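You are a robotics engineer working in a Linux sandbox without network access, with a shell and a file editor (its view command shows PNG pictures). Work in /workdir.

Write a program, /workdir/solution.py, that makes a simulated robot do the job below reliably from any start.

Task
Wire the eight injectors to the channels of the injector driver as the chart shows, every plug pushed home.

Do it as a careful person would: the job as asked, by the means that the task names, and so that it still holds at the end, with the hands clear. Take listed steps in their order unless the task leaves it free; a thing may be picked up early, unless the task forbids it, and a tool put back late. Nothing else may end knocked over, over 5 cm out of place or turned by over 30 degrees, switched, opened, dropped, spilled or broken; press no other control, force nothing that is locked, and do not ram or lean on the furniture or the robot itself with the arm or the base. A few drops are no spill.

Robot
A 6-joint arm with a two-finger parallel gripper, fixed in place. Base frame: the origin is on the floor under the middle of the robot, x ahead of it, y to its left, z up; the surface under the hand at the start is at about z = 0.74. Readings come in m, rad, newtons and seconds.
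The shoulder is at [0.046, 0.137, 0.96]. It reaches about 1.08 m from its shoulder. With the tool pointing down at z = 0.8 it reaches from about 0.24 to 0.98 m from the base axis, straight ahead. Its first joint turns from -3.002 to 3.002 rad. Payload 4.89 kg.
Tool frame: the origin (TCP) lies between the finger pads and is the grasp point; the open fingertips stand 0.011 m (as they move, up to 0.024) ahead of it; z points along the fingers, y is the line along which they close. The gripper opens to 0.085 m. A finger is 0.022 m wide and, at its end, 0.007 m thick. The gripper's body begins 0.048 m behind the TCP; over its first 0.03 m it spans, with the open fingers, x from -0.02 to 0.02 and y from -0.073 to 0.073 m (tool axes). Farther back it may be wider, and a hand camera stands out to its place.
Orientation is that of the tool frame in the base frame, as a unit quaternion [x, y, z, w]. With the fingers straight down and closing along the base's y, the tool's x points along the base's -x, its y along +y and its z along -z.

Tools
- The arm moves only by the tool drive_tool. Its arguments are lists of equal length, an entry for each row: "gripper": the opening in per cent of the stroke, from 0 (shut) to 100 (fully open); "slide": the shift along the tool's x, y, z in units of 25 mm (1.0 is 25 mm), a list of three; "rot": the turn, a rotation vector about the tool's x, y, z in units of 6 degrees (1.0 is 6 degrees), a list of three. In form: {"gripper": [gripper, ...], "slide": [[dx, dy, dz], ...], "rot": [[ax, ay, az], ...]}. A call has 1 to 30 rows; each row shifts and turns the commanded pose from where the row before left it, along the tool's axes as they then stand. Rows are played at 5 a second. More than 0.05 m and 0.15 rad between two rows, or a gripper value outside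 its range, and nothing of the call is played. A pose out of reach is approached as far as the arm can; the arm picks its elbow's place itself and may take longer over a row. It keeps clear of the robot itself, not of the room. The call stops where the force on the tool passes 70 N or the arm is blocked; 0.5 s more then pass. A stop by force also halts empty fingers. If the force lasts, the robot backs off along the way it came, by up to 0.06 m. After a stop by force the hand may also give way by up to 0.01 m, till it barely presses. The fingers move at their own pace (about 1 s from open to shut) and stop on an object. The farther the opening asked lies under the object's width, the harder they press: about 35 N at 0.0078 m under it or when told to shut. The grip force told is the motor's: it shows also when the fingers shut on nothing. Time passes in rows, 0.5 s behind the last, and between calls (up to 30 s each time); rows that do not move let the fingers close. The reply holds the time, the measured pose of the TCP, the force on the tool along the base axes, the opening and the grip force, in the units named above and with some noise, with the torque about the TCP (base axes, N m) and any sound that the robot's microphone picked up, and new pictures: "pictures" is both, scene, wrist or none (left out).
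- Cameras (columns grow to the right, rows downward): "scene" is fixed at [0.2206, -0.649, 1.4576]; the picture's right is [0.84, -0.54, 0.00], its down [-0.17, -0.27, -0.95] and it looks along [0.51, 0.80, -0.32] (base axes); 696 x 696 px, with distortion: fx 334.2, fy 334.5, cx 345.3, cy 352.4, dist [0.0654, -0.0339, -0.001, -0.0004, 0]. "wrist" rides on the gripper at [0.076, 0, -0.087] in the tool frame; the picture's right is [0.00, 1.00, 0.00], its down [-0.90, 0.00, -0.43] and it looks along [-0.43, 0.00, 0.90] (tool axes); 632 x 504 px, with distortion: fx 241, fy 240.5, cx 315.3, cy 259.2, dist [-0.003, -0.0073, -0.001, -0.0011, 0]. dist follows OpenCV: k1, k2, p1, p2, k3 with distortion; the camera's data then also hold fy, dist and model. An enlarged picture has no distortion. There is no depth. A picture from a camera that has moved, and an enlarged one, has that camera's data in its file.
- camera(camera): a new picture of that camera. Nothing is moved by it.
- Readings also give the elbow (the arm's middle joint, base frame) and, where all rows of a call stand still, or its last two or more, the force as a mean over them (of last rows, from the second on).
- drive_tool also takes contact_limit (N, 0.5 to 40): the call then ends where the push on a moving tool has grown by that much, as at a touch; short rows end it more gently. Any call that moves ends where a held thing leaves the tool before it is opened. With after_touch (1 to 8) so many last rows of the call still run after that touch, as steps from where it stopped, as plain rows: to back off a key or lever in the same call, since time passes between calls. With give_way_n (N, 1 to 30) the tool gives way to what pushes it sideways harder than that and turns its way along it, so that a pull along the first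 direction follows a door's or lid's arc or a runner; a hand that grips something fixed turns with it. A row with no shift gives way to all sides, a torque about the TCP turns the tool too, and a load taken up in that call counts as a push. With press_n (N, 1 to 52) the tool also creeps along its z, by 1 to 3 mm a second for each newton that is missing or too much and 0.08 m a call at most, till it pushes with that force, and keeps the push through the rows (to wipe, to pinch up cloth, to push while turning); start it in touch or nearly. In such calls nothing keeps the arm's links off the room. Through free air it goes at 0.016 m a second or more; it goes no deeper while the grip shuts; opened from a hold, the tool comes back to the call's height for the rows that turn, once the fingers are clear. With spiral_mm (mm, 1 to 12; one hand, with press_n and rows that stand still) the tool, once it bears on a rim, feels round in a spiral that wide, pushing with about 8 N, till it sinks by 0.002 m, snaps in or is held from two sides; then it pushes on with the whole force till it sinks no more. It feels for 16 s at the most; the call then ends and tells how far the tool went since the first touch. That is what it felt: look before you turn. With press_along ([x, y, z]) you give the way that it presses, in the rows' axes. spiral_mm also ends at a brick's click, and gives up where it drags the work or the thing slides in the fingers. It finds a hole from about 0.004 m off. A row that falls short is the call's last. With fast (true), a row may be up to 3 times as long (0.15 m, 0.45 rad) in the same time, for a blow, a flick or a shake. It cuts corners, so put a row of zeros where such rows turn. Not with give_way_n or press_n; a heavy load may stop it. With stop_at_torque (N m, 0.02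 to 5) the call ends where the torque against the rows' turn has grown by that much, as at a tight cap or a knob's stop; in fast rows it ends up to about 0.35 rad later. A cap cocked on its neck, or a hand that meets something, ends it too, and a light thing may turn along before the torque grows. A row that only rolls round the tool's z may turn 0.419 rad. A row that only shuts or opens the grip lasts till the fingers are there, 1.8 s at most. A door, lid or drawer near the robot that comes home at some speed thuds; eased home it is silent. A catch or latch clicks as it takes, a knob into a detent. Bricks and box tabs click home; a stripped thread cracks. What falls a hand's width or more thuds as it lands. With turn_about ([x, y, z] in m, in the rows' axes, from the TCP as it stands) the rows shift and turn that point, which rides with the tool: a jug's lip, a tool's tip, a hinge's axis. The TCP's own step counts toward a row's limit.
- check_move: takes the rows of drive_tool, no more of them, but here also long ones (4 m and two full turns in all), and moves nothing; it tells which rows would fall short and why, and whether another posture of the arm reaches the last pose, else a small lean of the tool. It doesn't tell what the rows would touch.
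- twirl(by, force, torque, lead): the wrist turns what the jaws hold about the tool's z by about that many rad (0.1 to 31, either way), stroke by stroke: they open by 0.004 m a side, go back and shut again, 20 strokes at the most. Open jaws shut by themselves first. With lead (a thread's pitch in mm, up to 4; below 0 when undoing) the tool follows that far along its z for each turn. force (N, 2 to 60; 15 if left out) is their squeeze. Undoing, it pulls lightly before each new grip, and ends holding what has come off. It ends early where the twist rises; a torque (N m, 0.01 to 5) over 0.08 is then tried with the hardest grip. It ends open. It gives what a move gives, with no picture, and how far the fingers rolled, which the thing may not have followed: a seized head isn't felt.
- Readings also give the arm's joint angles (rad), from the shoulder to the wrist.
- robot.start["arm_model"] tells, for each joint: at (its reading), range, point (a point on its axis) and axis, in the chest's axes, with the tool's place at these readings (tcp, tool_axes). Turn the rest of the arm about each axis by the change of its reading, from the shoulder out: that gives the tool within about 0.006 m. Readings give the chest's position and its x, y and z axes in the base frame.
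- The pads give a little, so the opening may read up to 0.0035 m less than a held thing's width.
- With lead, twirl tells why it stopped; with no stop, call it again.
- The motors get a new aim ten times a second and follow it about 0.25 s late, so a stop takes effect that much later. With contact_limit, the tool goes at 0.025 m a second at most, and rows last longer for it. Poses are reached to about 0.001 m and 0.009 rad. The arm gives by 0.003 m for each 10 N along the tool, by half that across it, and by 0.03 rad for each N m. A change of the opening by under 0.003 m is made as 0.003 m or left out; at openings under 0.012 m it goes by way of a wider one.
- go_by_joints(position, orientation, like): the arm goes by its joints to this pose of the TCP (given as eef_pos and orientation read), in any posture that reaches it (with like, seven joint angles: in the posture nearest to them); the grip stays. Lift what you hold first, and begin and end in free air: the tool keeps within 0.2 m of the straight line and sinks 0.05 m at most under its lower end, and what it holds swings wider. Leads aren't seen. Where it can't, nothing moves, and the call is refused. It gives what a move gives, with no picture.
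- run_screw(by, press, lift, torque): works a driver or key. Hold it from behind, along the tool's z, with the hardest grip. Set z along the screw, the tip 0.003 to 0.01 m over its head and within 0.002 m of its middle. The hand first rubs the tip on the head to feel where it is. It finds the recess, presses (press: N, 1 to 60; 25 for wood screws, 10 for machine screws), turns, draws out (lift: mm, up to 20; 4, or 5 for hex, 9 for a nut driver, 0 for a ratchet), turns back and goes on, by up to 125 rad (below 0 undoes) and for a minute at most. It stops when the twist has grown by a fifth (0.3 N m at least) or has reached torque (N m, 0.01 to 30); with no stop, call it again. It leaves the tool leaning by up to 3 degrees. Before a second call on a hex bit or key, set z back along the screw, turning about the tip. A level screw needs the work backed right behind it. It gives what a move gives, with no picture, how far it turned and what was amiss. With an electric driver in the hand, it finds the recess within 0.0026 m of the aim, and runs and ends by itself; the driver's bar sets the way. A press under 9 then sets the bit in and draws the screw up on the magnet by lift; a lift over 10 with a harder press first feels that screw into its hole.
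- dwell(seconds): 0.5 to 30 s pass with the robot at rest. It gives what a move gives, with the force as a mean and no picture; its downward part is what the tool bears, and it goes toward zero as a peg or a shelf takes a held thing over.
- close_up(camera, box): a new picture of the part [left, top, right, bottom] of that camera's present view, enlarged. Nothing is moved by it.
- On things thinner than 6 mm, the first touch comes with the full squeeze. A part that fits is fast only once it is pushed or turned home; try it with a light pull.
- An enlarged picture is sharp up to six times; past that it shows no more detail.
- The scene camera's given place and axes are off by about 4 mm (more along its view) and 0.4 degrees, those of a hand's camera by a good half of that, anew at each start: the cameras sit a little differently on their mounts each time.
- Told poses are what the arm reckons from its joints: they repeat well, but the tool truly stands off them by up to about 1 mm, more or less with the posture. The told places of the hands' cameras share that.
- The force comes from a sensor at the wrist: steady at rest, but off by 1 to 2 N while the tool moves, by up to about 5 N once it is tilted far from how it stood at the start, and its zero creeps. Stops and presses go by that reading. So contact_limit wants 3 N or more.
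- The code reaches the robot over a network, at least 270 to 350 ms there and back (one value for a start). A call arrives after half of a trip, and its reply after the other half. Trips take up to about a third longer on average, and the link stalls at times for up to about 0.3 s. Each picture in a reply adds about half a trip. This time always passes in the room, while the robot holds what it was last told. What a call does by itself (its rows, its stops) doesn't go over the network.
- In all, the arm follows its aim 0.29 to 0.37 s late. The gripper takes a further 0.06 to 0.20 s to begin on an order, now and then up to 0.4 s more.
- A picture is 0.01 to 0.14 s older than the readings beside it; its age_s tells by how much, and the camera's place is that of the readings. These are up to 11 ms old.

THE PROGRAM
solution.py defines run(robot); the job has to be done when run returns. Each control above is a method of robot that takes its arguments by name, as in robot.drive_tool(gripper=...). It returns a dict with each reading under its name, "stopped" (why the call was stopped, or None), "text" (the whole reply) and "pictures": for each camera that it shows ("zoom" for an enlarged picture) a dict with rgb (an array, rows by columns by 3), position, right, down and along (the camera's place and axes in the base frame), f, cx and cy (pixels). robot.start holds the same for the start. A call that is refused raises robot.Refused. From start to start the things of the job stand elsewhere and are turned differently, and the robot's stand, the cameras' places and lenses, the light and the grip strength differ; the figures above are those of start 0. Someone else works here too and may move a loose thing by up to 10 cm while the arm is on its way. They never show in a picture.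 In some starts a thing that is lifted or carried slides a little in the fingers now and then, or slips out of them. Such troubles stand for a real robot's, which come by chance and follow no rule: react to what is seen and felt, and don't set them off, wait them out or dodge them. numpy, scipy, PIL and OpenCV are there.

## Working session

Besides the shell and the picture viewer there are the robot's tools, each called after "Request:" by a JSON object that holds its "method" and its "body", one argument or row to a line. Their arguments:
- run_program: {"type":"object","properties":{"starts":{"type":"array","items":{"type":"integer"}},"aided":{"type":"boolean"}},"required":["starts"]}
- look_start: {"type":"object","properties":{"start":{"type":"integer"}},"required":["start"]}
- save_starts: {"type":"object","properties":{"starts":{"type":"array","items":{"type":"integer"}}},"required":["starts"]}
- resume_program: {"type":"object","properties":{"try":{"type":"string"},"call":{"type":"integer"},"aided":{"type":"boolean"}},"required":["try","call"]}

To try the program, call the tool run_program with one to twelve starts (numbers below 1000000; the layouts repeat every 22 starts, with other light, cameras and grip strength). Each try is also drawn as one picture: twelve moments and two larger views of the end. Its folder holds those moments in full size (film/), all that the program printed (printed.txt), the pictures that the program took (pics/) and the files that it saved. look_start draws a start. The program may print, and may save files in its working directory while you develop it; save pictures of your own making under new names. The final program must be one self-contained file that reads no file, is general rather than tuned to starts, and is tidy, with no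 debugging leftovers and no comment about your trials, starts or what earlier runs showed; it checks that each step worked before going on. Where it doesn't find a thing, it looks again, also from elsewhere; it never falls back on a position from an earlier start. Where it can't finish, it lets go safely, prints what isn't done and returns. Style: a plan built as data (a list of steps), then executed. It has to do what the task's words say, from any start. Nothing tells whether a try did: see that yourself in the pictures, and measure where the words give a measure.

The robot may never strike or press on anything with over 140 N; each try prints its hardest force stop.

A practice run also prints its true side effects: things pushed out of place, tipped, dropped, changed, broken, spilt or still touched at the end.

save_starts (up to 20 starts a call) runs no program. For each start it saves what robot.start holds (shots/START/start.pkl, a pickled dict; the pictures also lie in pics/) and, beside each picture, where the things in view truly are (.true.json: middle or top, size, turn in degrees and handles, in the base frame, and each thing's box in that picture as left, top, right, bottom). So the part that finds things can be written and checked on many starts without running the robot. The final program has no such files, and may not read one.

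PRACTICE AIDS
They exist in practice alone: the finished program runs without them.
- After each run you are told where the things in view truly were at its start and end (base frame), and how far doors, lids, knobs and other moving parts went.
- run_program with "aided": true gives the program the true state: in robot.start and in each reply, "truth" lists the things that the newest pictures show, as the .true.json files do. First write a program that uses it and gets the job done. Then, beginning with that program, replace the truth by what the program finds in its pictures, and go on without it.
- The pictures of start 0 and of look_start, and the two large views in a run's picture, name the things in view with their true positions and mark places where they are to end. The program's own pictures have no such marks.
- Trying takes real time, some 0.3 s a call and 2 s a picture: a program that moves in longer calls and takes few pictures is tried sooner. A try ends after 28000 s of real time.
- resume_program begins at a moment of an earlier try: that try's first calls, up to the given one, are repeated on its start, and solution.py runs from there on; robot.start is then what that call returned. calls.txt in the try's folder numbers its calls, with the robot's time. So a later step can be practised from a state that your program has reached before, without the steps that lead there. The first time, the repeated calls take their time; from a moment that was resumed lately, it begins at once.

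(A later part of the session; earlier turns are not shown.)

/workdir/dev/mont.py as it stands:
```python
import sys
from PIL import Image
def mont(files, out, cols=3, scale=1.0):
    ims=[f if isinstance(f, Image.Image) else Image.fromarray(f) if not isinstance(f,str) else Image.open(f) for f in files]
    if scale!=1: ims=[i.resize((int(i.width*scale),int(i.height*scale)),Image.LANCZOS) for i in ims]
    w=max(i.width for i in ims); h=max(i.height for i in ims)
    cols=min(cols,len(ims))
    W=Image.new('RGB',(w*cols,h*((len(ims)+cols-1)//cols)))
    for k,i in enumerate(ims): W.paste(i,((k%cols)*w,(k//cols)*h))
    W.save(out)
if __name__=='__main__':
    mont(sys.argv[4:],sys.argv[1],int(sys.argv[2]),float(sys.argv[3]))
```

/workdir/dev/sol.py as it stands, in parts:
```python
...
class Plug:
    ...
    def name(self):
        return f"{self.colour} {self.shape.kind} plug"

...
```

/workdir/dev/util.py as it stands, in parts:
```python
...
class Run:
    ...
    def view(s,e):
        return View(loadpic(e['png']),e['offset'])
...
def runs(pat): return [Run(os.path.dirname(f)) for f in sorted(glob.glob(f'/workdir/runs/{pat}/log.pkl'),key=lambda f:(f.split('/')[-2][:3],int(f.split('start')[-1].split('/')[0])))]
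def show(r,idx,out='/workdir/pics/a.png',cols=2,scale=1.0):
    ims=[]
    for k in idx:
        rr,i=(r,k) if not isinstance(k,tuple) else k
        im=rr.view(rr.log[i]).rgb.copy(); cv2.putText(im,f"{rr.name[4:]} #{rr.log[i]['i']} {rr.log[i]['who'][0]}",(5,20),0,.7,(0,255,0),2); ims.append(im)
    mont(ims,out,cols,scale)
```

Request:
{"method": "run_program", "body": {
  "starts": [0,4,10,13]
}}

```text
start 0: the program ran to its end; ended at 632 s after 388 calls; force stops 0; side effects: none; picture: runs/016_start0/film.png
truly, at the start (base frame, m): red injector lead middle [0.367, 0.504, 0.743]; red pin plug middle [0.399, 0.395, 0.746], turned -153.0 degrees; red flat plug middle [0.435, 0.417, 0.746], turned -153.0 degrees; blue injector lead middle [0.358, 0.68, 0.743]; blue pin plug middle [0.396, 0.573, 0.746], turned -150.0 degrees; blue flat plug middle [0.431, 0.597, 0.747], turned -150.0 degrees; yellow injector lead middle [0.413, 0.672, 0.744]; yellow pin plug middle [0.494, 0.592, 0.746], turned -124.0 degrees; yellow flat plug middle [0.515, 0.629, 0.746], turned -124.0 degrees; green injector lead middle [0.469, 0.769, 0.743]; green pin plug middle [0.533, 0.675, 0.746], turned -135.0 degrees; green flat plug middle [0.561, 0.707, 0.746], turned -135.0 degrees; white injector lead middle [0.775, -0.03, 0.743]; white pin plug middle [0.718, 0.069, 0.746], turned 19.0 degrees; white flat plug middle [0.759, 0.08, 0.746], turned 19.0 degrees; orange injector lead middle [0.809, 0.075, 0.743]
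truly, at the end (base frame, m): red injector lead middle [0.554, 0.369, 0.835]; red pin plug middle [0.615, 0.379, 0.77], turned -45.0 degrees; red flat plug middle [0.644, 0.473, 0.886], turned -45.0 degrees; blue injector lead middle [0.493, 0.442, 0.824]; blue pin plug middle [0.55, 0.444, 0.77], turned -45.0 degrees; blue flat plug middle [0.612, 0.505, 0.886], turned -45.0 degrees; yellow injector lead middle [0.365, 0.613, 0.756]; yellow pin plug middle [0.476, 0.593, 0.746], turned 175.0 degrees; yellow flat plug middle [0.471, 0.608, 0.749], turned 178.0 degrees; green injector lead middle [0.628, 0.309, 0.83]; green pin plug middle [0.583, 0.411, 0.77], turned -45.0 degrees; green flat plug middle [0.774, 0.343, 0.886], turned -45.0 degrees; white injector lead middle [0.625, 0.309, 0.835]; white pin plug middle [0.648, 0.346, 0.77], turned -45.0 degrees; white flat plug middle [0.677, 0.44, 0.886], turned -43.0 degrees; orange injector lead middle [0.646, 0.285, 0.845]
<run_path>.Setback: gave up
snaps; 14; pops; 0; inje F p44: the orange flat plug is not where it was; chan A p128: the fingers met something on their way down; chan A p136: the fingers met something on their way down; chan A p144: the fingers met something on their way down

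start 4: the program ran to its end; ended at 406 s after 259 calls; force stops 0; side effects: none; picture: runs/016_start4/film.png
truly, at the start (base frame, m): red injector lead middle [0.253, 0.358, 0.743]; red pin plug middle [0.356, 0.312, 0.746], turned -103.0 degrees; red flat plug middle [0.363, 0.353, 0.746], turned -104.0 degrees; blue injector lead middle [0.312, 0.543, 0.743]; blue pin plug middle [0.383, 0.454, 0.746], turned -131.0 degrees; blue flat plug middle [0.408, 0.488, 0.746], turned -131.0 degrees; yellow injector lead middle [0.347, 0.631, 0.743]; yellow pin plug middle [0.417, 0.544, 0.746], turned -133.0 degrees; yellow flat plug middle [0.436, 0.567, 0.746], turned -135.0 degrees; green injector lead middle [0.376, 0.696, 0.743]; green pin plug middle [0.468, 0.631, 0.746], turned -116.0 degrees; green flat plug middle [0.483, 0.667, 0.746], turned -115.0 degrees; white injector lead middle [0.817, -0.019, 0.744]; white pin plug middle [0.704, 0.003, 0.746], turned 70.0 degrees; white flat plug middle [0.724, 0.036, 0.746], turned 70.0 degrees; orange injector lead middle [0.708, 0.031, 0.747]
truly, at the end (base frame, m): red injector lead middle [0.471, 0.322, 0.816]; red pin plug middle [0.544, 0.308, 0.77], turned -45.0 degrees; red flat plug middle [0.573, 0.403, 0.886], turned -45.0 degrees; blue injector lead middle [0.312, 0.543, 0.743]; blue pin plug middle [0.383, 0.454, 0.746], turned -131.0 degrees; blue flat plug middle [0.408, 0.488, 0.746], turned -131.0 degrees; yellow injector lead middle [0.347, 0.631, 0.743]; yellow pin plug middle [0.417, 0.544, 0.746], turned -133.0 degrees; yellow flat plug middle [0.436, 0.567, 0.746], turned -135.0 degrees; green injector lead middle [0.376, 0.696, 0.743]; green pin plug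 middle [0.468, 0.631, 0.746], turned -116.0 degrees; green flat plug middle [0.483, 0.667, 0.746], turned -115.0 degrees; white injector lead middle [0.606, 0.177, 0.84]; white pin plug middle [0.642, 0.211, 0.77], turned -45.0 degrees; white flat plug middle [0.671, 0.305, 0.886], turned -45.0 degrees; orange injector lead middle [0.531, 0.249, 0.84]
<run_path>.Setback: gave up
snaps; 8; pops; 0; chan H p80: the fingers met something on their way down; chan H p89: the fingers met something on their way down; chan H p98: the fingers met something on their way down; chan H p107: the fingers met something on their way down

start 10: the program ran to its end; ended at 642 s after 361 calls; force stops 5, the hardest at 120 N; side effects: il yellow lead is still touched; picture: runs/016_start10/film.png
truly, at the start (base frame, m): red injector lead middle [0.555, -0.06, 0.744]; red pin plug middle [0.46, -0.109, 0.746], turned 116.0 degrees; red flat plug middle [0.481, -0.145, 0.746], turned 116.0 degrees; blue injector lead middle [0.582, 0.035, 0.743]; blue pin plug middle [0.494, -0.036, 0.746], turned 140.0 degrees; blue flat plug middle [0.528, -0.061, 0.746], turned 140.0 degrees; yellow injector lead middle [0.733, -0.02, 0.743]; yellow pin plug middle [0.68, -0.121, 0.746], turned 163.0 degrees; yellow flat plug middle [0.721, -0.13, 0.746], turned 163.0 degrees; green injector lead middle [0.746, -0.253, 0.743]; green pin plug middle [0.712, -0.361, 0.746], turned 173.0 degrees; green flat plug middle [0.754, -0.363, 0.746], turned 173.0 degrees; white injector lead middle [0.173, -0.413, 0.743]; white pin plug middle [0.209, -0.306, 0.746], turned -29.0 degrees; white flat plug middle [0.244, -0.329, 0.746], turned -29.0 degrees; orange injector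 lead middle [0.15, -0.524, 0.743]
truly, at the end (base frame, m): red injector lead middle [0.438, -0.216, 0.813]; red pin plug middle [0.449, -0.261, 0.77], turned -135.0 degrees; red flat plug middle [0.544, -0.291, 0.886], turned -135.0 degrees; blue injector lead middle [0.385, -0.265, 0.837]; blue pin plug middle [0.482, -0.229, 0.77], turned -135.0 degrees; blue flat plug middle [0.414, -0.421, 0.886], turned -135.0 degrees; yellow injector lead middle [0.493, -0.19, 0.91]; yellow pin plug middle [0.515, -0.196, 0.771], turned -136.0 degrees; yellow flat plug middle [0.496, -0.219, 0.888], turned 151.0 degrees; green injector lead middle [0.477, -0.052, 0.747]; green pin plug middle [0.547, -0.164, 0.77], turned -135.0 degrees; green flat plug middle [0.591, -0.039, 0.746], turned -112.0 degrees; white injector lead middle [0.381, -0.268, 0.828]; white pin plug middle [0.417, -0.294, 0.77], turned -135.0 degrees; white flat plug middle [0.511, -0.323, 0.885], turned -134.0 degrees; orange injector lead middle [0.355, -0.294, 0.845]
<run_path>.Setback: gave up
snaps; 15; pops; 1; chan E p26: the white pin plug did not click; inje F p52: the orange flat plug is not where it was; inje A p123: the arm stopped: stopped in row 5: the force on the tool pas; inje A p124: the arm stopped: stopped in row 3: the force on the tool pas

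start 13: the program ran to its end; ended at 767 s after 441 calls; force stops 6, the hardest at 126 N; side effects: none; picture: runs/016_start13/film.png
truly, at the start (base frame, m): red injector lead middle [0.329, 0.396, 0.743]; red pin plug middle [0.429, 0.342, 0.746], turned -108.0 degrees; red flat plug middle [0.439, 0.383, 0.746], turned -108.0 degrees; blue injector lead middle [0.387, 0.486, 0.743]; blue pin plug middle [0.485, 0.428, 0.746], turned -110.0 degrees; blue flat plug middle [0.496, 0.469, 0.746], turned -110.0 degrees; yellow injector lead middle [0.477, 0.582, 0.743]; yellow pin plug middle [0.545, 0.491, 0.746], turned -133.0 degrees; yellow flat plug middle [0.571, 0.524, 0.746], turned -133.0 degrees; green injector lead middle [0.548, 0.677, 0.743]; green pin plug middle [0.629, 0.596, 0.746], turned -124.0 degrees; green flat plug middle [0.65, 0.633, 0.746], turned -124.0 degrees; white injector lead middle [0.93, -0.084, 0.743]; white pin plug middle [0.834, -0.023, 0.746], turned 47.0 degrees; white flat plug middle [0.865, 0.005, 0.746], turned 47.0 degrees; orange injector lead middle [0.815, 0.049, 0.743]
truly, at the end (base frame, m): red injector lead middle [0.589, 0.161, 0.756]; red pin plug middle [0.651, 0.273, 0.77], turned -45.0 degrees; red flat plug middle [0.598, 0.248, 0.746], turned -21.0 degrees; blue injector lead middle [0.668, 0.205, 0.828]; blue pin plug middle [0.618, 0.305, 0.77], turned -45.0 degrees; blue flat plug middle [0.81, 0.237, 0.886], turned -45.0 degrees; yellow injector lead middle [0.632, 0.245, 0.796]; yellow pin plug middle [0.585, 0.338, 0.77], turned -45.0 degrees; yellow flat plug middle [0.562, 0.251, 0.76], turned 90.0 degrees; green injector lead middle [0.437, 0.357, 0.748];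 green pin plug middle [0.553, 0.37, 0.77], turned -45.0 degrees; green flat plug middle [0.471, 0.487, 0.746], turned -30.0 degrees; white injector lead middle [0.688, 0.173, 0.834]; white pin plug middle [0.716, 0.208, 0.77], turned -45.0 degrees; white flat plug middle [0.745, 0.302, 0.886], turned -45.0 degrees; orange injector lead middle [0.713, 0.23, 0.827]
<run_path>.Setback: gave up
snaps; 15; pops; 2; chan G p75: the arm fell short; inje H p117: the black flat plug did not click; inje C p130: the arm stopped: stopped in row 5: the force on the tool pas; inje C p131: the arm fell short
```

```bash
cd /workdir && grep -v "   mv\|   adv\|  socket" runs/016_start0/trace.txt | cut -c1-140 | head -120
```

```text
  13.8 c10 p4 OFFSET [0.    0.    0.003]
  13.8 c10 p4 STEP plug_channel D
  17.9 c13 p6   saw orange flat plug  [-110, 178, 6] -108 0.07
  17.9 c14 p7   saw orange flat plug EDGE [-150, 189, 8] -108 0.06
  17.9 c15 p8   saw red flat plug  [-113, 178, 6] -107 0.81
  17.9 c16 p9   saw red pin plug  [-152, 191, 6] -108 0.79
  17.9 c17 p10   trace red [inf inf] apart
  17.9 c17 p10  chose red pin plug draw [-90.  93.   0.]
  26.0 c19 p11   saw red pin plug  [-151, 191, 6] -108 0.83
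  37.5 c25 p12   held pin [ 17.9  -0.  -25.3] tip [-0.8 -0.1  0.2] [-0.4  1.4 -0.3] 0.94
  49.6 c31 p12 STEP plug_injector D
  52.1 c34 p14   saw red flat plug  [-71, 141, 6] 36 0.82
  52.1 c35 p15   saw red flat plug  [-53, 17, 6] 0 0.06
  52.1 c36 p16   saw red pin plug  [-168, 4, 6] -174 0.06
  52.1 c37 p17   saw red flat plug  [-129, 12, 6] 21 0.06
  57.6 c39 p18   saw red flat plug  [-71, 140, 6] 36 0.75
  66.9 c44 p19   held flat [ 18.3  -0.  -24.9] tip [ 1.2  0.3 -0.1] [ 0.1 -0.1 -0.3] 0.91
  79.0 c50 p19 STEP plug_channel E
  81.5 c53 p21   saw white flat plug  [-122, -290, 6] 64 0.92
  81.5 c54 p22   saw white pin plug  [-161, -272, 6] 65 0.89
  81.5 c55 p23   trace white [inf inf] touches
  81.5 c55 p23  chose white pin plug hoist [-110. -113.    0.]
  87.6 c57 p24   saw white pin plug  [-162, -272, 6] 63 0.89
 109.6 c65 p25   held pin [ 18.1   0.  -25.1] tip [-0.2 -0.2  1.3] [ 0.1  1.6 -0. ] 0.92
 119.2 c68 p25    TEXT t: 119.2 | eef_pos: [0.6352, 0.3342, 0.7909] | orientation: [-0.377, 0.923, 0.02, 0.067] | force: [-0.7, -0.7, 0.5] |
 128.3 c73 p25 STEP plug_injector E
 130.7 c76 p27   saw white flat plug  [-64, -113, 6] -16 0.92
 130.7 c77 p28   saw white flat plug EDGE [-8, -15, 8] -3 0.71
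 130.7 c78 p29   saw white pin plug  [-23, -213, 6] -111 0.05
 130.7 c79 p30   saw white pin plug  [103, -306, 6] 121 0.07
 135.9 c81 p31   saw white flat plug  [-65, -112, 6] -16 0.9
 145.8 c86 p32   held flat [ 18.1   0.  -25.1] tip [-0.1 -0.2  0.2] [-0.2  0.1 -0.2] 0.9
 156.5 c89 p32    TEXT t: 156.5 | eef_pos: [0.6702, 0.4333, 0.9105] | orientation: [-0.388, 0.92, 0.017, 0.047] | force: [-0.5, -0.6, 0.4] |
 163.3 c93 p32 STEP plug_channel F
 165.7 c96 p34   saw orange flat plug  [-30, -235, 6] 66 0.88
 165.7 c97 p35   saw orange pin plug  [-69, -219, 6] 68 0.83
 165.7 c98 p36   trace orange [inf inf] apart
 165.7 c98 p36  chose orange pin plug draw [-130. -159.    0.]
 171.7 c100 p37   saw orange pin plug  [-71, -220, 6] 67 0.8
 182.3 c106 p38   held pin [ 17.9  -0.  -24.8] tip [0.1 0.4 1.1] [0.3 1.4 0.5] 0.92
 194.4 c112 p38 STEP plug_injector F
 196.8 c115 p40   saw orange flat plug  [-7, -61, 6] 0 0.56
 196.8 c116 p41   saw orange flat plug  [-31, -224, 6] -27 0.89
 196.8 c117 p42   saw orange pin plug  [-51, -60, 6] 172 0.09
 196.8 c118 p43   saw orange pin plug  [-97, -73, 6] -163 0.06
 201.8 c120 p44   saw orange flat plug EDGE [2, -67, 8] 164 0.23
 201.8 c120 p44 SETBACK the orange flat plug is not where it was
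 201.8 c121 p45 STEP plug_injector F
 205.2 c124 p47   saw orange flat plug  [-31, -224, 6] -27 0.89
 205.2 c125 p48   saw orange pin plug  [-7, -60, 6] 4 0.58
 209.4 c127 p49   saw orange flat plug  [-32, -224, 6] -30 0.91
 219.8 c132 p50   held flat [ 17.5   0.  -24.8] tip [ 1.  -0.4 -0. ] [-0.5  0.1 -0.1] 0.91
 232.0 c138 p50 STEP plug_channel G
 234.2 c141 p52   saw black flat plug  [14, -198, 6] 179 0.25
 234.2 c142 p53   saw black flat plug  [30, -199, 6] 180 0.22
 234.2 c143 p54   saw black flat plug  [-23, -15, 6] 179 0.03
 234.2 c144 p55   saw purple pin plug  [59, -296, 6] 78 0.85
 234.2 c145 p56   saw purple flat plug  [93, -317, 6] 74 0.92
 234.2 c146 p57   trace purple [inf inf] touches
 234.2 c146 p57  chose purple pin plug hoist [-110. -175.    0.]
 241.9 c148 p58   saw purple pin plug  [60, -298, 6] 76 0.84
 265.1 c156 p59   held pin [ 17.9  -0.  -24.9] tip [ 0.6 -0.1  1. ] [0.1 1.3 0.5] 0.92
 277.2 c162 p59 STEP plug_injector G
 279.6 c165 p61   saw purple flat plug  [-71, -206, 6] -18 0.92
 279.6 c166 p62   saw purple flat plug  [-7, -107, 6] 1 0.7
 279.6 c167 p63   saw purple pin plug  [-192, -94, 6] -165 0.08
 279.6 c168 p64   saw purple flat plug  [-76, -108, 6] -12 0.06
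 284.7 c170 p65   saw purple flat plug  [-69, -204, 6] -19 0.93
 294.1 c175 p66   held flat [ 17.4  -0.  -24.8] tip [ 0.3 -0.2  0.3] [-0.   0.1 -0.1] 0.86
 306.1 c181 p66 STEP plug_channel H
 308.2 c184 p68   saw black flat plug  [14, -197, 6] -179 0.27
 308.2 c185 p69   saw black flat plug  [30, -199, 6] 179 0.22
 308.2 c186 p70   saw black flat plug EDGE [-39, -12, 8] -1 0.07
 308.2 c187 p71   saw yellow pin plug  [107, -200, 6] 180 0.04
 308.2 c188 p72   saw blue pin plug  [111, -203, 6] 8 0.11
 313.3 c191 p74   saw yellow pin plug  [108, -195, 6] -147 0.02
 313.3 c192 p75   saw black flat plug  [184, -274, 6] 74 0.89
 313.3 c193 p76   saw black pin plug  [144, -264, 6] 79 0.81
 313.3 c194 p77   trace black [inf inf] apart
 313.3 c194 p77  chose black pin plug draw [-130. -221.    0.]
 319.9 c196 p78   saw black pin plug  [145, -265, 6] 80 0.82
 332.0 c202 p79   held pin [ 18.3  -0.  -24.5] tip [0.9 0.  0.9] [0.2 1.4 2.2] 0.9
 344.2 c208 p79 STEP plug_injector H
 346.6 c211 p81   saw black flat plug  [8, -254, 6] 2 0.9
 346.6 c212 p82   saw black pin plug  [-7, -151, 6] -1 0.48
 350.4 c214 p83   saw black flat plug  [8, -255, 6] 4 0.89
 360.4 c219 p84   held flat [ 17.4   0.  -24.8] tip [ 3.3 -0.4 -1. ] [-0.  -1.3  0.1] 0.92
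 375.2 c227 p84 STEP plug_channel C
 378.2 c230 p86   saw blue flat plug  [13, 308, 6] -108 0.93
 378.2 c231 p87   saw blue pin plug  [-29, 317, 6] -104 0.82
 378.2 c232 p88   trace blue [0.225 0.124] touches
 378.2 c233 p89   saw yellow flat plug  [95, 271, 6] -81 0.81
 378.2 c234 p90   saw yellow pin plug  [54, 263, 6] -80 0.84
 378.2 c235 p91   trace yellow [0.078 0.274] touches
 378.2 c236 p92   saw green pin plug  [133, 359, 6] -107 0.08
 378.2 c237 p93   saw green pin plug  [139, 293, 6] -92 0.79
 385.8 c240 p95   saw green flat plug  [182, 293, 6] -92 0.93
 385.8 c241 p96   saw green pin plug  [140, 294, 6] -89 0.89
 385.8 c242 p97   trace green [inf inf] apart
 385.8 c242 p97  chose green pin plug hoist [-110.  159.    0.]
 392.3 c244 p98   saw green pin plug  [140, 293, 6] -88 0.92
 416.3 c252 p99   held pin [ 17.6   0.  -25.1] tip [-0.2 -0.2  0.5] [-0.1  1.2  0.5] 0.97
 428.4 c258 p99 STEP plug_injector C
 430.8 c261 p101   saw green flat plug  [-84, 175, 6] 26 0.92
 430.8 c262 p102   saw green pin plug  [-4, 60, 6] 1 0.63
 435.0 c264 p103   saw green flat plug  [-85, 174, 6] 26 0.9
 445.6 c269 p104   held flat [ 17.9  -0.  -25. ] tip [1.1 0.1 0. ] [ 0.3  0.1 -0.3] 0.91
 457.3 c275 p104 STEP plug_channel B
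 460.0 c278 p106   saw blue flat plug  [13, 307, 6] -103 0.93
 460.0 c279 p107   saw blue pin plug  [-28, 319, 6] -104 0.82
 460.0 c280 p108   trace blue [0.224 0.124] touches
 460.0 c281 p109   saw yellow flat plug  [95, 271, 6] -81 0.81
 460.0 c282 p110   saw yellow pin plug  [54, 262, 6] -79 0.81
 460.0 c283 p111   trace yellow [0.079 0.274] touches
 469.4 c287 p113  chose blue pin plug hoist [-110.  205.    0.]
 474.5 c289 p114   saw blue pin plug  [-27, 319, 6] -104 0.87
 497.9 c297 p115   held pin [ 17.2  -0.  -24.8] tip [-0.6 -0.1  1.1] [0.1 1.7 0.2] 0.91
 511.5 c304 p115 STEP plug_injector B
 513.9 c307 p117   saw blue flat plug  [-149, 337, 6] 69 0.93
 513.9 c308 p118   saw blue flat plug EDGE [-6, 109, 8] 4 0.77
```

```bash
cd /workdir && awk '$1>512' runs/016_start0/trace.txt | grep -v "   adv\|  socket\| 0\.[0-2][0-9]*$" | cut -c1-130 | head -40; grep -A3 TEXT runs/016_start0/trace.txt | cut -c1-700 | head -4
```

```text
 513.9 c307 p117   saw blue flat plug  [-149, 337, 6] 69 0.93
 513.9 c308 p118   saw blue flat plug EDGE [-6, 109, 8] 4 0.77
 519.6 c310 p119    mv pick [-153, 326, 90] 69 F [0.2, -0.1, 0.8] w 49.9 
 519.6 c311 p120   saw blue flat plug  [-148, 338, 6] 69 0.92
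 521.6 c312 p120    mv grip [-151, 330, 55] 69 F [-0.3, 0.3, 0.5] w 26.0 
 523.5 c313 p120    mv grip [-150, 333, 29] 69 F [-0.1, 0.6, 0.7] w 26.0 
 525.3 c314 p120    mv grip [-150, 333, 29] 69 F [-0.2, 0.5, 0.7] w 16.9 
 529.9 c315 p120    mv bring_before [47, 115, 168] 0 F [-0.0, -0.1, 0.4] w 17.2 
 529.9 c316 p121   held flat [ 18.   -0.  -24.9] tip [0.  0.2 0.3] [ 0.4  0.2 -0.1] 0.89
 540.5 c321 p121    mv let_go [71, 115, 169] 0 F [-0.3, 0.2, 0.9] w 26.0 
 541.9 c322 p121    mv let_go [67, 114, 219] 0 F [0.1, -0.1, 0.4] w 26.0 
 541.9 c322 p121 STEP plug_channel A
 544.0 c325 p123   saw yellow pin plug  [41, 276, 6] -53 0.66
 544.0 c326 p124   saw yellow flat plug EDGE [51, 288, 8] -49 0.89
 544.0 c327 p125   trace yellow [0.013 0.007] touches
 551.5 c331 p127  chose yellow pin plug hoist [-110.  261.    0.]
 555.2 c332 p127    mv pick [34, 285, 89] -53 F [-0.6, -0.4, 0.5] w 50.4 
 555.2 c333 p128   saw yellow pin plug  [40, 274, 6] -51 0.77
 557.1 c334 p128    mv grip [35, 281, 54] -52 F [0.0, 0.4, 1.2] w 22.4 
 559.0 c335 p128    mv grip [36, 279, 42] -52 F [-0.5, -0.4, 2.2] w 22.4 stopped in row 1: the force on the tool changed by as muc
 559.0 c335 p128 SETBACK the fingers met something on their way down
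 561.1 c337 p129    mv let_go [36, 280, 43] -51 F [-0.3, -0.4, 3.3] w 31.2 
 562.5 c338 p129    mv let_go [33, 284, 92] -51 F [-0.1, -0.1, 0.8] w 31.2 
 562.5 c338 p129 STEP plug_channel A
 565.6 c341 p131   saw yellow pin plug  [41, 275, 6] -53 0.67
 565.6 c342 p132   saw yellow flat plug EDGE [50, 287, 8] -48 0.86
 565.6 c343 p133   trace yellow [0.01  0.005] touches
 573.1 c347 p135  chose yellow flat plug hoist [-110.  261.    0.]
 576.8 c348 p135    mv pick [42, 296, 89] -48 F [-0.2, -0.1, 0.8] w 49.9 
 576.8 c349 p136   saw yellow flat plug EDGE [51, 287, 8] -47 0.9
 578.7 c350 p136    mv grip [47, 292, 54] -47 F [0.1, -0.2, 0.8] w 22.1 
 580.7 c351 p136    mv grip [48, 291, 38] -47 F [-0.2, -0.2, 1.7] w 22.1 stopped in row 1: the force on the tool changed by as muc
 580.7 c351 p136 SETBACK the fingers met something on their way down
 582.8 c353 p137    mv let_go [48, 291, 38] -47 F [-0.1, -0.1, 0.8] w 30.7 
 584.2 c354 p137    mv let_go [43, 295, 87] -47 F [-0.4, -0.1, 0.7] w 30.7 
 584.2 c354 p137 STEP plug_channel A
 587.1 c357 p139   saw yellow pin plug  [40, 274, 6] -52 0.53
 587.1 c358 p140   saw yellow flat plug EDGE [51, 287, 8] -48 0.87
 587.1 c359 p141   trace yellow [0.009 0.004] touches
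 594.5 c363 p143  chose yellow pin plug hoist [-110.  261.    0.]
 119.2 c68 p25    TEXT t: 119.2 | eef_pos: [0.6352, 0.3342, 0.7909] | orientation: [-0.377, 0.923, 0.02, 0.067] | force: [-0.7, -0.7, 0.5] | mean force: [-6.55, -5.13, 0.23] | ft_torque: [0.0, 0.02, 0.03] | width: 0.0127 | grip_force: 34.8 | joint angles: [0.304, 0.63, 0.0, 1.759, 2.519, 1.518, -0.468] | elbow: [0.2971, 0.0819, 1.304] | joints allow a turn about the tool's z of: [3.491, -2.443] | the tool went since the first touch: [0.0051, 0.006, -0.0031] | chest position: [0.0, 0.0, 0.96] | chest axes: [[1.0, 0.0, 0.0], [0.0, 1.0, 0.0], [0.0, 0.0, 1.0]] | stopped in row 3: it sank and bears again, or is held from two sides; the commanded po
 121.4 c69 p25    adv 7.0 [-2.3 -0.2  0.6] [-24.   -0.3   6.2] 12.7
 122.9 c70 p25    adv 10.2 [-0.2 -0.   0.8] [-23.4  -0.2   6.2] 12.7 heard: snap
 124.7 c71 p25    adv 0.8 [-0.2  0.   1. ] [ 3.1 -2.3  1.2] 12.7
```

```bash
cd /workdir && cat > dev/sh.py <<'EOF'
from util import *
# usage: sh.py cols scale run:idx,idx run:idx ...
idx=[]
for a in sys.argv[3:]:
    n,l=a.split(':'); r=runs(n.replace('_','_start'))[0]; idx+=[(r,int(i)) for i in l.split(',')]
ims=[]
for r,i in idx:
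    im=r.view(r.log[i]).rgb.copy()
    if im.shape[:2]!=(504,632): im=np.pad(cv2.resize(im,(504,504),interpolation=cv2.INTER_AREA),((0,0),(0,128),(0,0)))
    cv2.putText(im,f"{r.name[9:]} #{r.log[i]['i']}",(5,24),0,.8,(0,255,0),2); ims.append(im)
mont(ims,'/workdir/pics/a.png',int(sys.argv[1]),float(sys.argv[2]))
EOF
grep -v "   mv\|   adv\|  socket\| 0\.[0-2][0-9]*$\|held" runs/016_start4/trace.txt | cut -c1-110 | awk '$1>70' | head -70
```

```text
  82.2 c50 p17 STEP plug_channel E
  84.7 c53 p19   saw white flat plug  [-78, -298, 6] 113 0.84
  84.7 c54 p20   saw white pin plug  [-115, -308, 6] 115 0.75
  84.7 c55 p21   trace white [0.03  0.004] touches
  84.7 c56 p22   saw orange flat plug  [-62, -183, 6] 84 0.9
  84.7 c57 p23   saw orange pin plug  [-105, -181, 6] 87 0.79
  84.7 c58 p24   trace orange [inf inf] touches
  84.7 c58 p24  chose orange pin plug hoist [-110. -103.    0.]
  92.5 c60 p25   saw orange pin plug  [-104, -181, 6] 87 0.8
 130.8 c75 p26 STEP plug_injector E
 133.1 c78 p28   saw orange flat plug  [-126, -207, 6] -64 0.89
 133.1 c79 p29   saw orange pin plug  [-6, -14, 6] -2 0.63
 138.0 c81 p30   saw orange flat plug  [-127, -207, 6] -63 0.91
 169.7 c93 p31 STEP plug_channel F
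 172.0 c96 p33   saw white flat plug  [-78, -297, 6] 114 0.92
 172.0 c97 p34   saw white pin plug  [-114, -307, 6] 114 0.88
 172.0 c98 p35   trace white [0.212 0.143] touches
 172.0 c99 p36   saw purple flat plug  [68, -274, 6] 70 0.92
 172.0 c100 p37   saw purple pin plug  [30, -259, 6] 72 0.88
 172.0 c101 p38   trace purple [0.137 0.218] touches
 172.0 c103 p40   saw black pin plug  [127, -315, 6] 82 0.81
 172.0 c104 p41   saw black flat plug  [123, -380, 6] 170 0.36
 180.3 c111 p47   saw black flat plug  [170, -323, 6] 81 0.91
 180.3 c112 p48   saw black pin plug  [129, -315, 6] 80 0.83
 180.3 c113 p49   trace black [inf inf] apart
 180.3 c113 p49  chose black pin plug hoist [-110. -159.    0.]
 187.3 c115 p50   saw black pin plug  [130, -317, 6] 81 0.84
 221.8 c129 p51 STEP plug_injector F
 224.1 c132 p53   saw black flat plug  [-144, -259, 6] -65 0.9
 224.1 c133 p54   saw black pin plug  [-7, -61, 6] -1 0.58
 229.0 c135 p55   saw black flat plug  [-144, -258, 6] -66 0.92
 250.0 c146 p56 STEP plug_channel G
 252.1 c149 p58   saw white flat plug  [-78, -297, 6] 115 0.92
 252.1 c150 p59   saw white pin plug  [-114, -307, 6] 114 0.88
 252.1 c151 p60   trace white [0.212 0.142] touches
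 252.1 c152 p61   saw purple flat plug  [69, -273, 6] 69 0.92
 252.1 c153 p62   saw purple pin plug  [29, -259, 6] 75 0.86
 252.1 c154 p63   trace purple [0.138 0.22 ] touches
 261.2 c159 p66  chose white pin plug hoist [-110. -205.    0.]
 266.4 c161 p67   saw white pin plug  [-113, -309, 6] 114 0.86
 300.8 c175 p68 STEP plug_injector G
 303.0 c178 p70   saw white flat plug  [-83, -291, 6] -37 0.92
 303.0 c179 p71   saw white flat plug  [-7, -108, 6] 1 0.61
 308.1 c183 p74   saw white flat plug  [-83, -290, 6] -38 0.92
 328.7 c194 p75 STEP plug_channel H
 330.8 c197 p77   saw purple flat plug  [17, -281, 6] 26 0.66
 330.8 c198 p78   saw purple pin plug  [5, -267, 6] 30 0.85
 330.8 c199 p79   trace purple [inf inf] touches
 330.8 c199 p79  chose purple pin plug hoist [-110. -251.    0.]
 335.4 c201 p80   saw purple pin plug  [5, -267, 6] 31 0.86
 338.9 c203 p80 SETBACK the fingers met something on their way down
 342.3 c206 p81 STEP plug_channel H
 344.8 c209 p83   saw purple flat plug  [17, -280, 6] 25 0.63
 344.8 c210 p84   saw purple pin plug  [4, -266, 6] 31 0.8
 344.8 c211 p85   trace purple [0.032 0.036] touches
 352.2 c216 p88  chose purple flat plug hoist [-110. -251.    0.]
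 355.2 c218 p89   saw purple flat plug EDGE [15, -281, 8] 24 0.91
 358.9 c220 p89 SETBACK the fingers met something on their way down
 362.3 c223 p90 STEP plug_channel H
 364.8 c226 p92   saw purple flat plug  [17, -280, 6] 26 0.63
 364.8 c227 p93   saw purple pin plug  [4, -266, 6] 31 0.8
 364.8 c228 p94   trace purple [0.038 0.041] touches
 372.2 c233 p97  chose purple pin plug hoist [-110. -251.    0.]
 375.2 c235 p98   saw purple pin plug  [6, -267, 6] 30 0.87
 378.8 c237 p98 SETBACK the fingers met something on their way down
 382.2 c240 p99 STEP plug_channel H
 384.6 c243 p101   saw purple pin plug  [4, -266, 6] 31 0.79
 384.6 c244 p102   saw purple flat plug  [18, -280, 6] 24 0.64
 384.6 c245 p103   trace purple [inf inf] touches
 392.2 c250 p106  chose purple flat plug hoist [-110. -251.    0.]
```

```bash
cd /workdir && python3 dev/sh.py 4 0.75 016_0:88,122,128,116 016_4:60,76,80,69
```

```text
(no output)
```

View /workdir/pics/a.png

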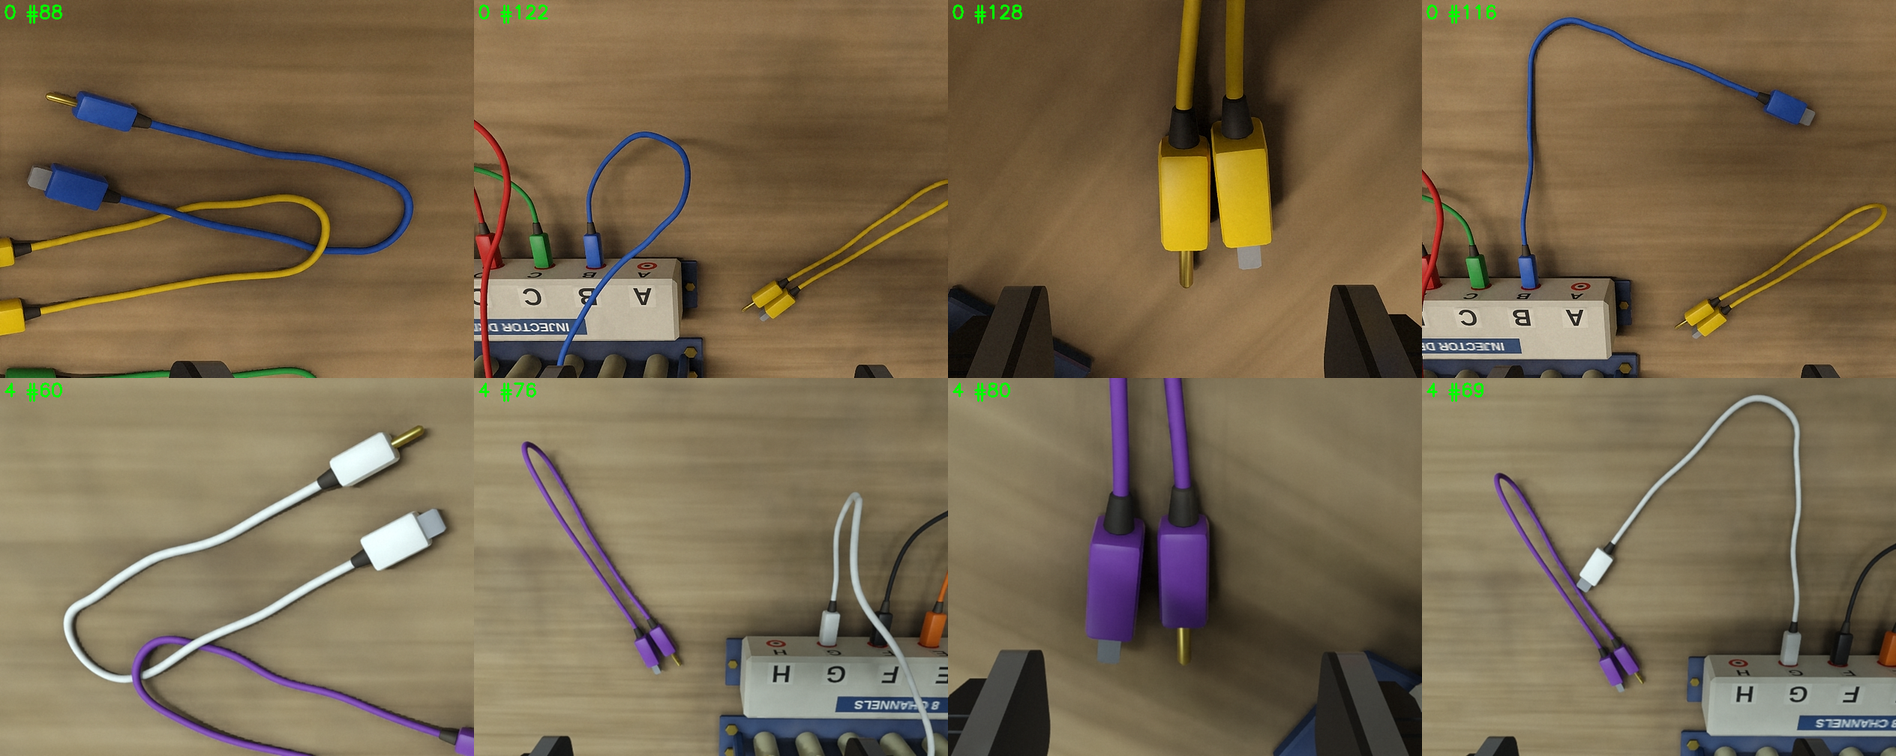

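```bash
cd /workdir && f=runs/016_start10/trace.txt; grep -n "STEP\|SETBACK\|chose" $f | cut -c1-120 | awk -F: '{print $2 $3}' | sed -n '1,60p' | grep -B1 SETBACK | head -40; echo; awk '$1>95 && $1<150' $f | grep -v " 0\.[0-2][0-9]*$" | cut -c1-120 | grep -A12 held | head -24; echo; awk '$1>535' $f | grep -v " 0\.[0-2][0-9]*$" | cut -c1-170 | head -50
```

```text
  98.2 c59 p24  chose white pin plug hoist [-110.  -83.    0.]
 146.4 c76 p26 SETBACK the white pin plug did not click
--
 266.8 c141 p46 STEP plug_injector F
 274.9 c149 p52 SETBACK the orange flat plug is not where it was
--
 628.5 c352 p123 STEP plug_injector A
 631.2 c353 p123 SETBACK the arm stopped stopped in row 5
 631.2 c354 p124 STEP plug_injector A
 634.0 c355 p124 SETBACK the arm stopped stopped in row 3
 634.0 c356 p125 STEP plug_injector A
 636.9 c357 p125 SETBACK the arm stopped stopped in row 3
 636.9 c358 p126 STEP plug_injector A
 639.7 c359 p126 SETBACK the arm stopped stopped in row 3

 127.9 c69 p26   held pin [ 18.3  -0.  -25.1] tip [-3.   0.2  0.6] [ 0.1  4.6 -0. ] 0.81
 130.7 c70 p26    adv -19.0 [-19.2  -0.6  -0.2] [ 1.4 -0.6  0.6] 12.9
 132.8 c71 p26    adv -11.0 [-18.4  -0.2  -0.9] [-20.   -1.9   5. ] 12.9
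 139.0 c72 p26    mv feel_in [-32, -24, 49] 0 F [-7.5, -0.9, 0.0] w 12.9 stopped in row 3: it sank and bears again, or i
 139.0 c72 p26    TEXT t: 139.0 | eef_pos: [0.4027, -0.2804, 0.7894] | orientation: [0.378, 0.92, -0.036, 0.102] | force
 141.5 c73 p26    adv 7.0 [-6.6  0.  -1.1] [-30.3  -3.    5.6] 12.9
 143.2 c74 p26    adv 10.2 [-3.1  0.1 -1.6] [-30.5  -0.9   5.5] 12.9
 144.8 c75 p26    adv 13.4 [ 3.9 -0.2 -0.9] [-18.1  -0.2   4.5] 12.9
 146.4 c76 p26    adv 16.6 [ 3.9 -0.2 -0.8] [-26.   -2.    6.6] 12.9
 146.4 c76 p26 SETBACK the white pin plug did not click
 148.7 c78 p27    mv lay_down [-77, -23, 60] 0 F [0.8, -0.4, 0.3] w 12.9 

 538.4 c304 p110    mv draw_to [-78, 115, 59] 0 F [0.3, 0.1, 0.1] w 13.3 
 540.0 c305 p110    mv bring_before [-48, 115, 52] 0 F [0.3, -0.7, 0.5] w 13.3 
 540.0 c306 p111   socket pin [-0.1 -0.1 -0.2] 0.95
 540.0 c306 p111   held pin [ 17.4   0.  -24.6] tip [-0.5 -0.2  0.1] [-0.4  1.3  0.5] 0.89
 542.7 c307 p111    adv -19.0 [-19.   -0.4   0.5] [ 0.5 -0.2  0.3] 13.3
 544.9 c308 p111    adv -11.0 [-12.5  -0.2   0.5] [-4.1 -0.5  1.7] 12.9
 547.4 c309 p111    adv 7.0 [-1.  -0.1  0.4] [-22.4  -0.7   8.4] 12.9 heard: snap
 549.2 c310 p111    adv -0.0 [-1.1 -0.1  0.4] [-4.6 -0.6  2. ] 12.9
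 551.2 c311 p111    mv let_go [-21, 115, 52] 0 F [0.3, -0.3, 0.6] w 22.0 
 552.6 c312 p111    mv let_go [-27, 115, 101] 0 F [0.2, -0.6, 0.4] w 22.0 
 552.6 c312 p111 STEP plug_injector B
 555.1 c315 p113   saw yellow flat plug  [28, 282, 6] 19 0.9
 555.1 c316 p114   saw yellow pin plug  [-6, 107, 6] -1 0.63
 559.3 c317 p114    mv pick [17, 278, 89] 19 F [0.2, -0.1, 0.3] w 50.4 
 559.3 c318 p115   saw yellow flat plug  [27, 280, 6] 18 0.89
 561.3 c319 p115    mv grip [20, 277, 54] 19 F [0.4, -0.8, 0.4] w 26.2 
 563.3 c320 p115    mv grip [22, 278, 29] 18 F [0.2, -0.5, 0.6] w 26.2 
 565.4 c321 p115    mv grip [22, 278, 29] 18 F [0.2, -0.4, 0.6] w 17.1 
 570.0 c322 p115    mv bring_before [47, 115, 169] 0 F [0.4, -0.4, 0.2] w 16.8 
 570.0 c323 p116   socket flat [-0.6 -0.   0.3] 0.59
 570.0 c323 p116   held flat [ 18.1   0.  -24.9] tip [ 0.5 -0.  -0.7] [-0.4  0.2 -0.3] 0.8
 572.8 c324 p116    adv -13.0 [-12.7   0.3  -0.3] [-0.2 -0.2  0.4] 16.8
 574.8 c325 p116    adv -5.0 [-7.4  0.2 -0.5] [-4.7 -0.7  0.2] 16.8
 577.1 c326 p116    adv 7.0 [ 0.7  0.2 -0.6] [-17.   -0.6   3.1] 16.8 heard: snap
 578.9 c327 p116    adv 1.7 [ 0.8  0.2 -0.6] [-3.   0.6 -1.2] 16.8
 580.5 c328 p116    mv let_go [70, 115, 170] 1 F [-0.4, 0.2, -0.1] w 25.9 
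 582.0 c329 p116    mv let_go [64, 115, 219] 1 F [0.1, -0.1, 0.0] w 25.9 
 582.0 c329 p116 STEP plug_channel A
 586.8 c334 p119   saw green flat plug  [274, 167, 6] -52 0.9
 586.8 c335 p120   saw green pin plug  [241, 141, 6] -50 0.87
 586.8 c336 p121   trace green [inf inf] touches
 586.8 c336 p121  chose green pin plug hoist [-110.  251.    0.]
 592.6 c337 p121    mv pick [234, 150, 89] -50 F [0.5, 0.5, 0.5] w 50.0 
 592.6 c338 p122   saw green pin plug  [241, 141, 6] -51 0.91
 594.6 c339 p122    mv grip [235, 147, 54] -51 F [0.6, 0.1, 0.4] w 22.0 
 596.7 c340 p122    mv grip [237, 145, 30] -51 F [0.5, 0.1, 0.6] w 22.0 
 598.5 c341 p122    mv grip [237, 145, 30] -51 F [0.7, -0.2, 0.7] w 13.3 
 604.3 c342 p122    mv hoist_to [237, 145, 530] -52 F [1.5, -0.8, 0.5] w 12.9 
 608.8 c343 p122    mv hoist_to [-110, 251, 434] 0 F [0.3, -0.2, -0.1] w 12.9 
 613.8 c344 p122    mv hoist_to [-112, 250, 60] 0 F [0.4, -0.6, 0.5] w 12.9 
 616.0 c345 p122    mv bring_before [-48, 160, 54] 0 F [0.4, 0.0, 0.0] w 12.9 
 616.0 c346 p123   socket pin [-0.2 -0.  -0.5] 0.94
 616.0 c346 p123   held pin [ 18.2  -0.  -25.4] tip [ 0.3 -0.2 -0.1] [-0.2  0.9  0.7] 0.92
 618.8 c347 p123    adv -19.0 [-19.    0.1   0.1] [ 0.7 -0.3  0.4] 12.9
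 620.8 c348 p123    adv -11.0 [-12.   -0.3   0.2] [-3.4 -0.7  1.1] 12.9
 623.2 c349 p123    adv 7.0 [-0.6 -0.2  0.5] [-20.6  -1.9   6.2] 12.9 heard: snap
 625.1 c350 p123    adv 0.4 [-0.6 -0.1  0.4] [-5.  -1.2  1.6] 12.9
 627.1 c351 p123    mv let_go [-22, 161, 53] 0 F [0.3, -0.3, 0.6] w 22.0 
 628.5 c352 p123    mv let_go [-27, 162, 103] 0 F [1.0, -0.4, -0.1] w 22.0 
 628.5 c352 p123 STEP plug_injector A
```

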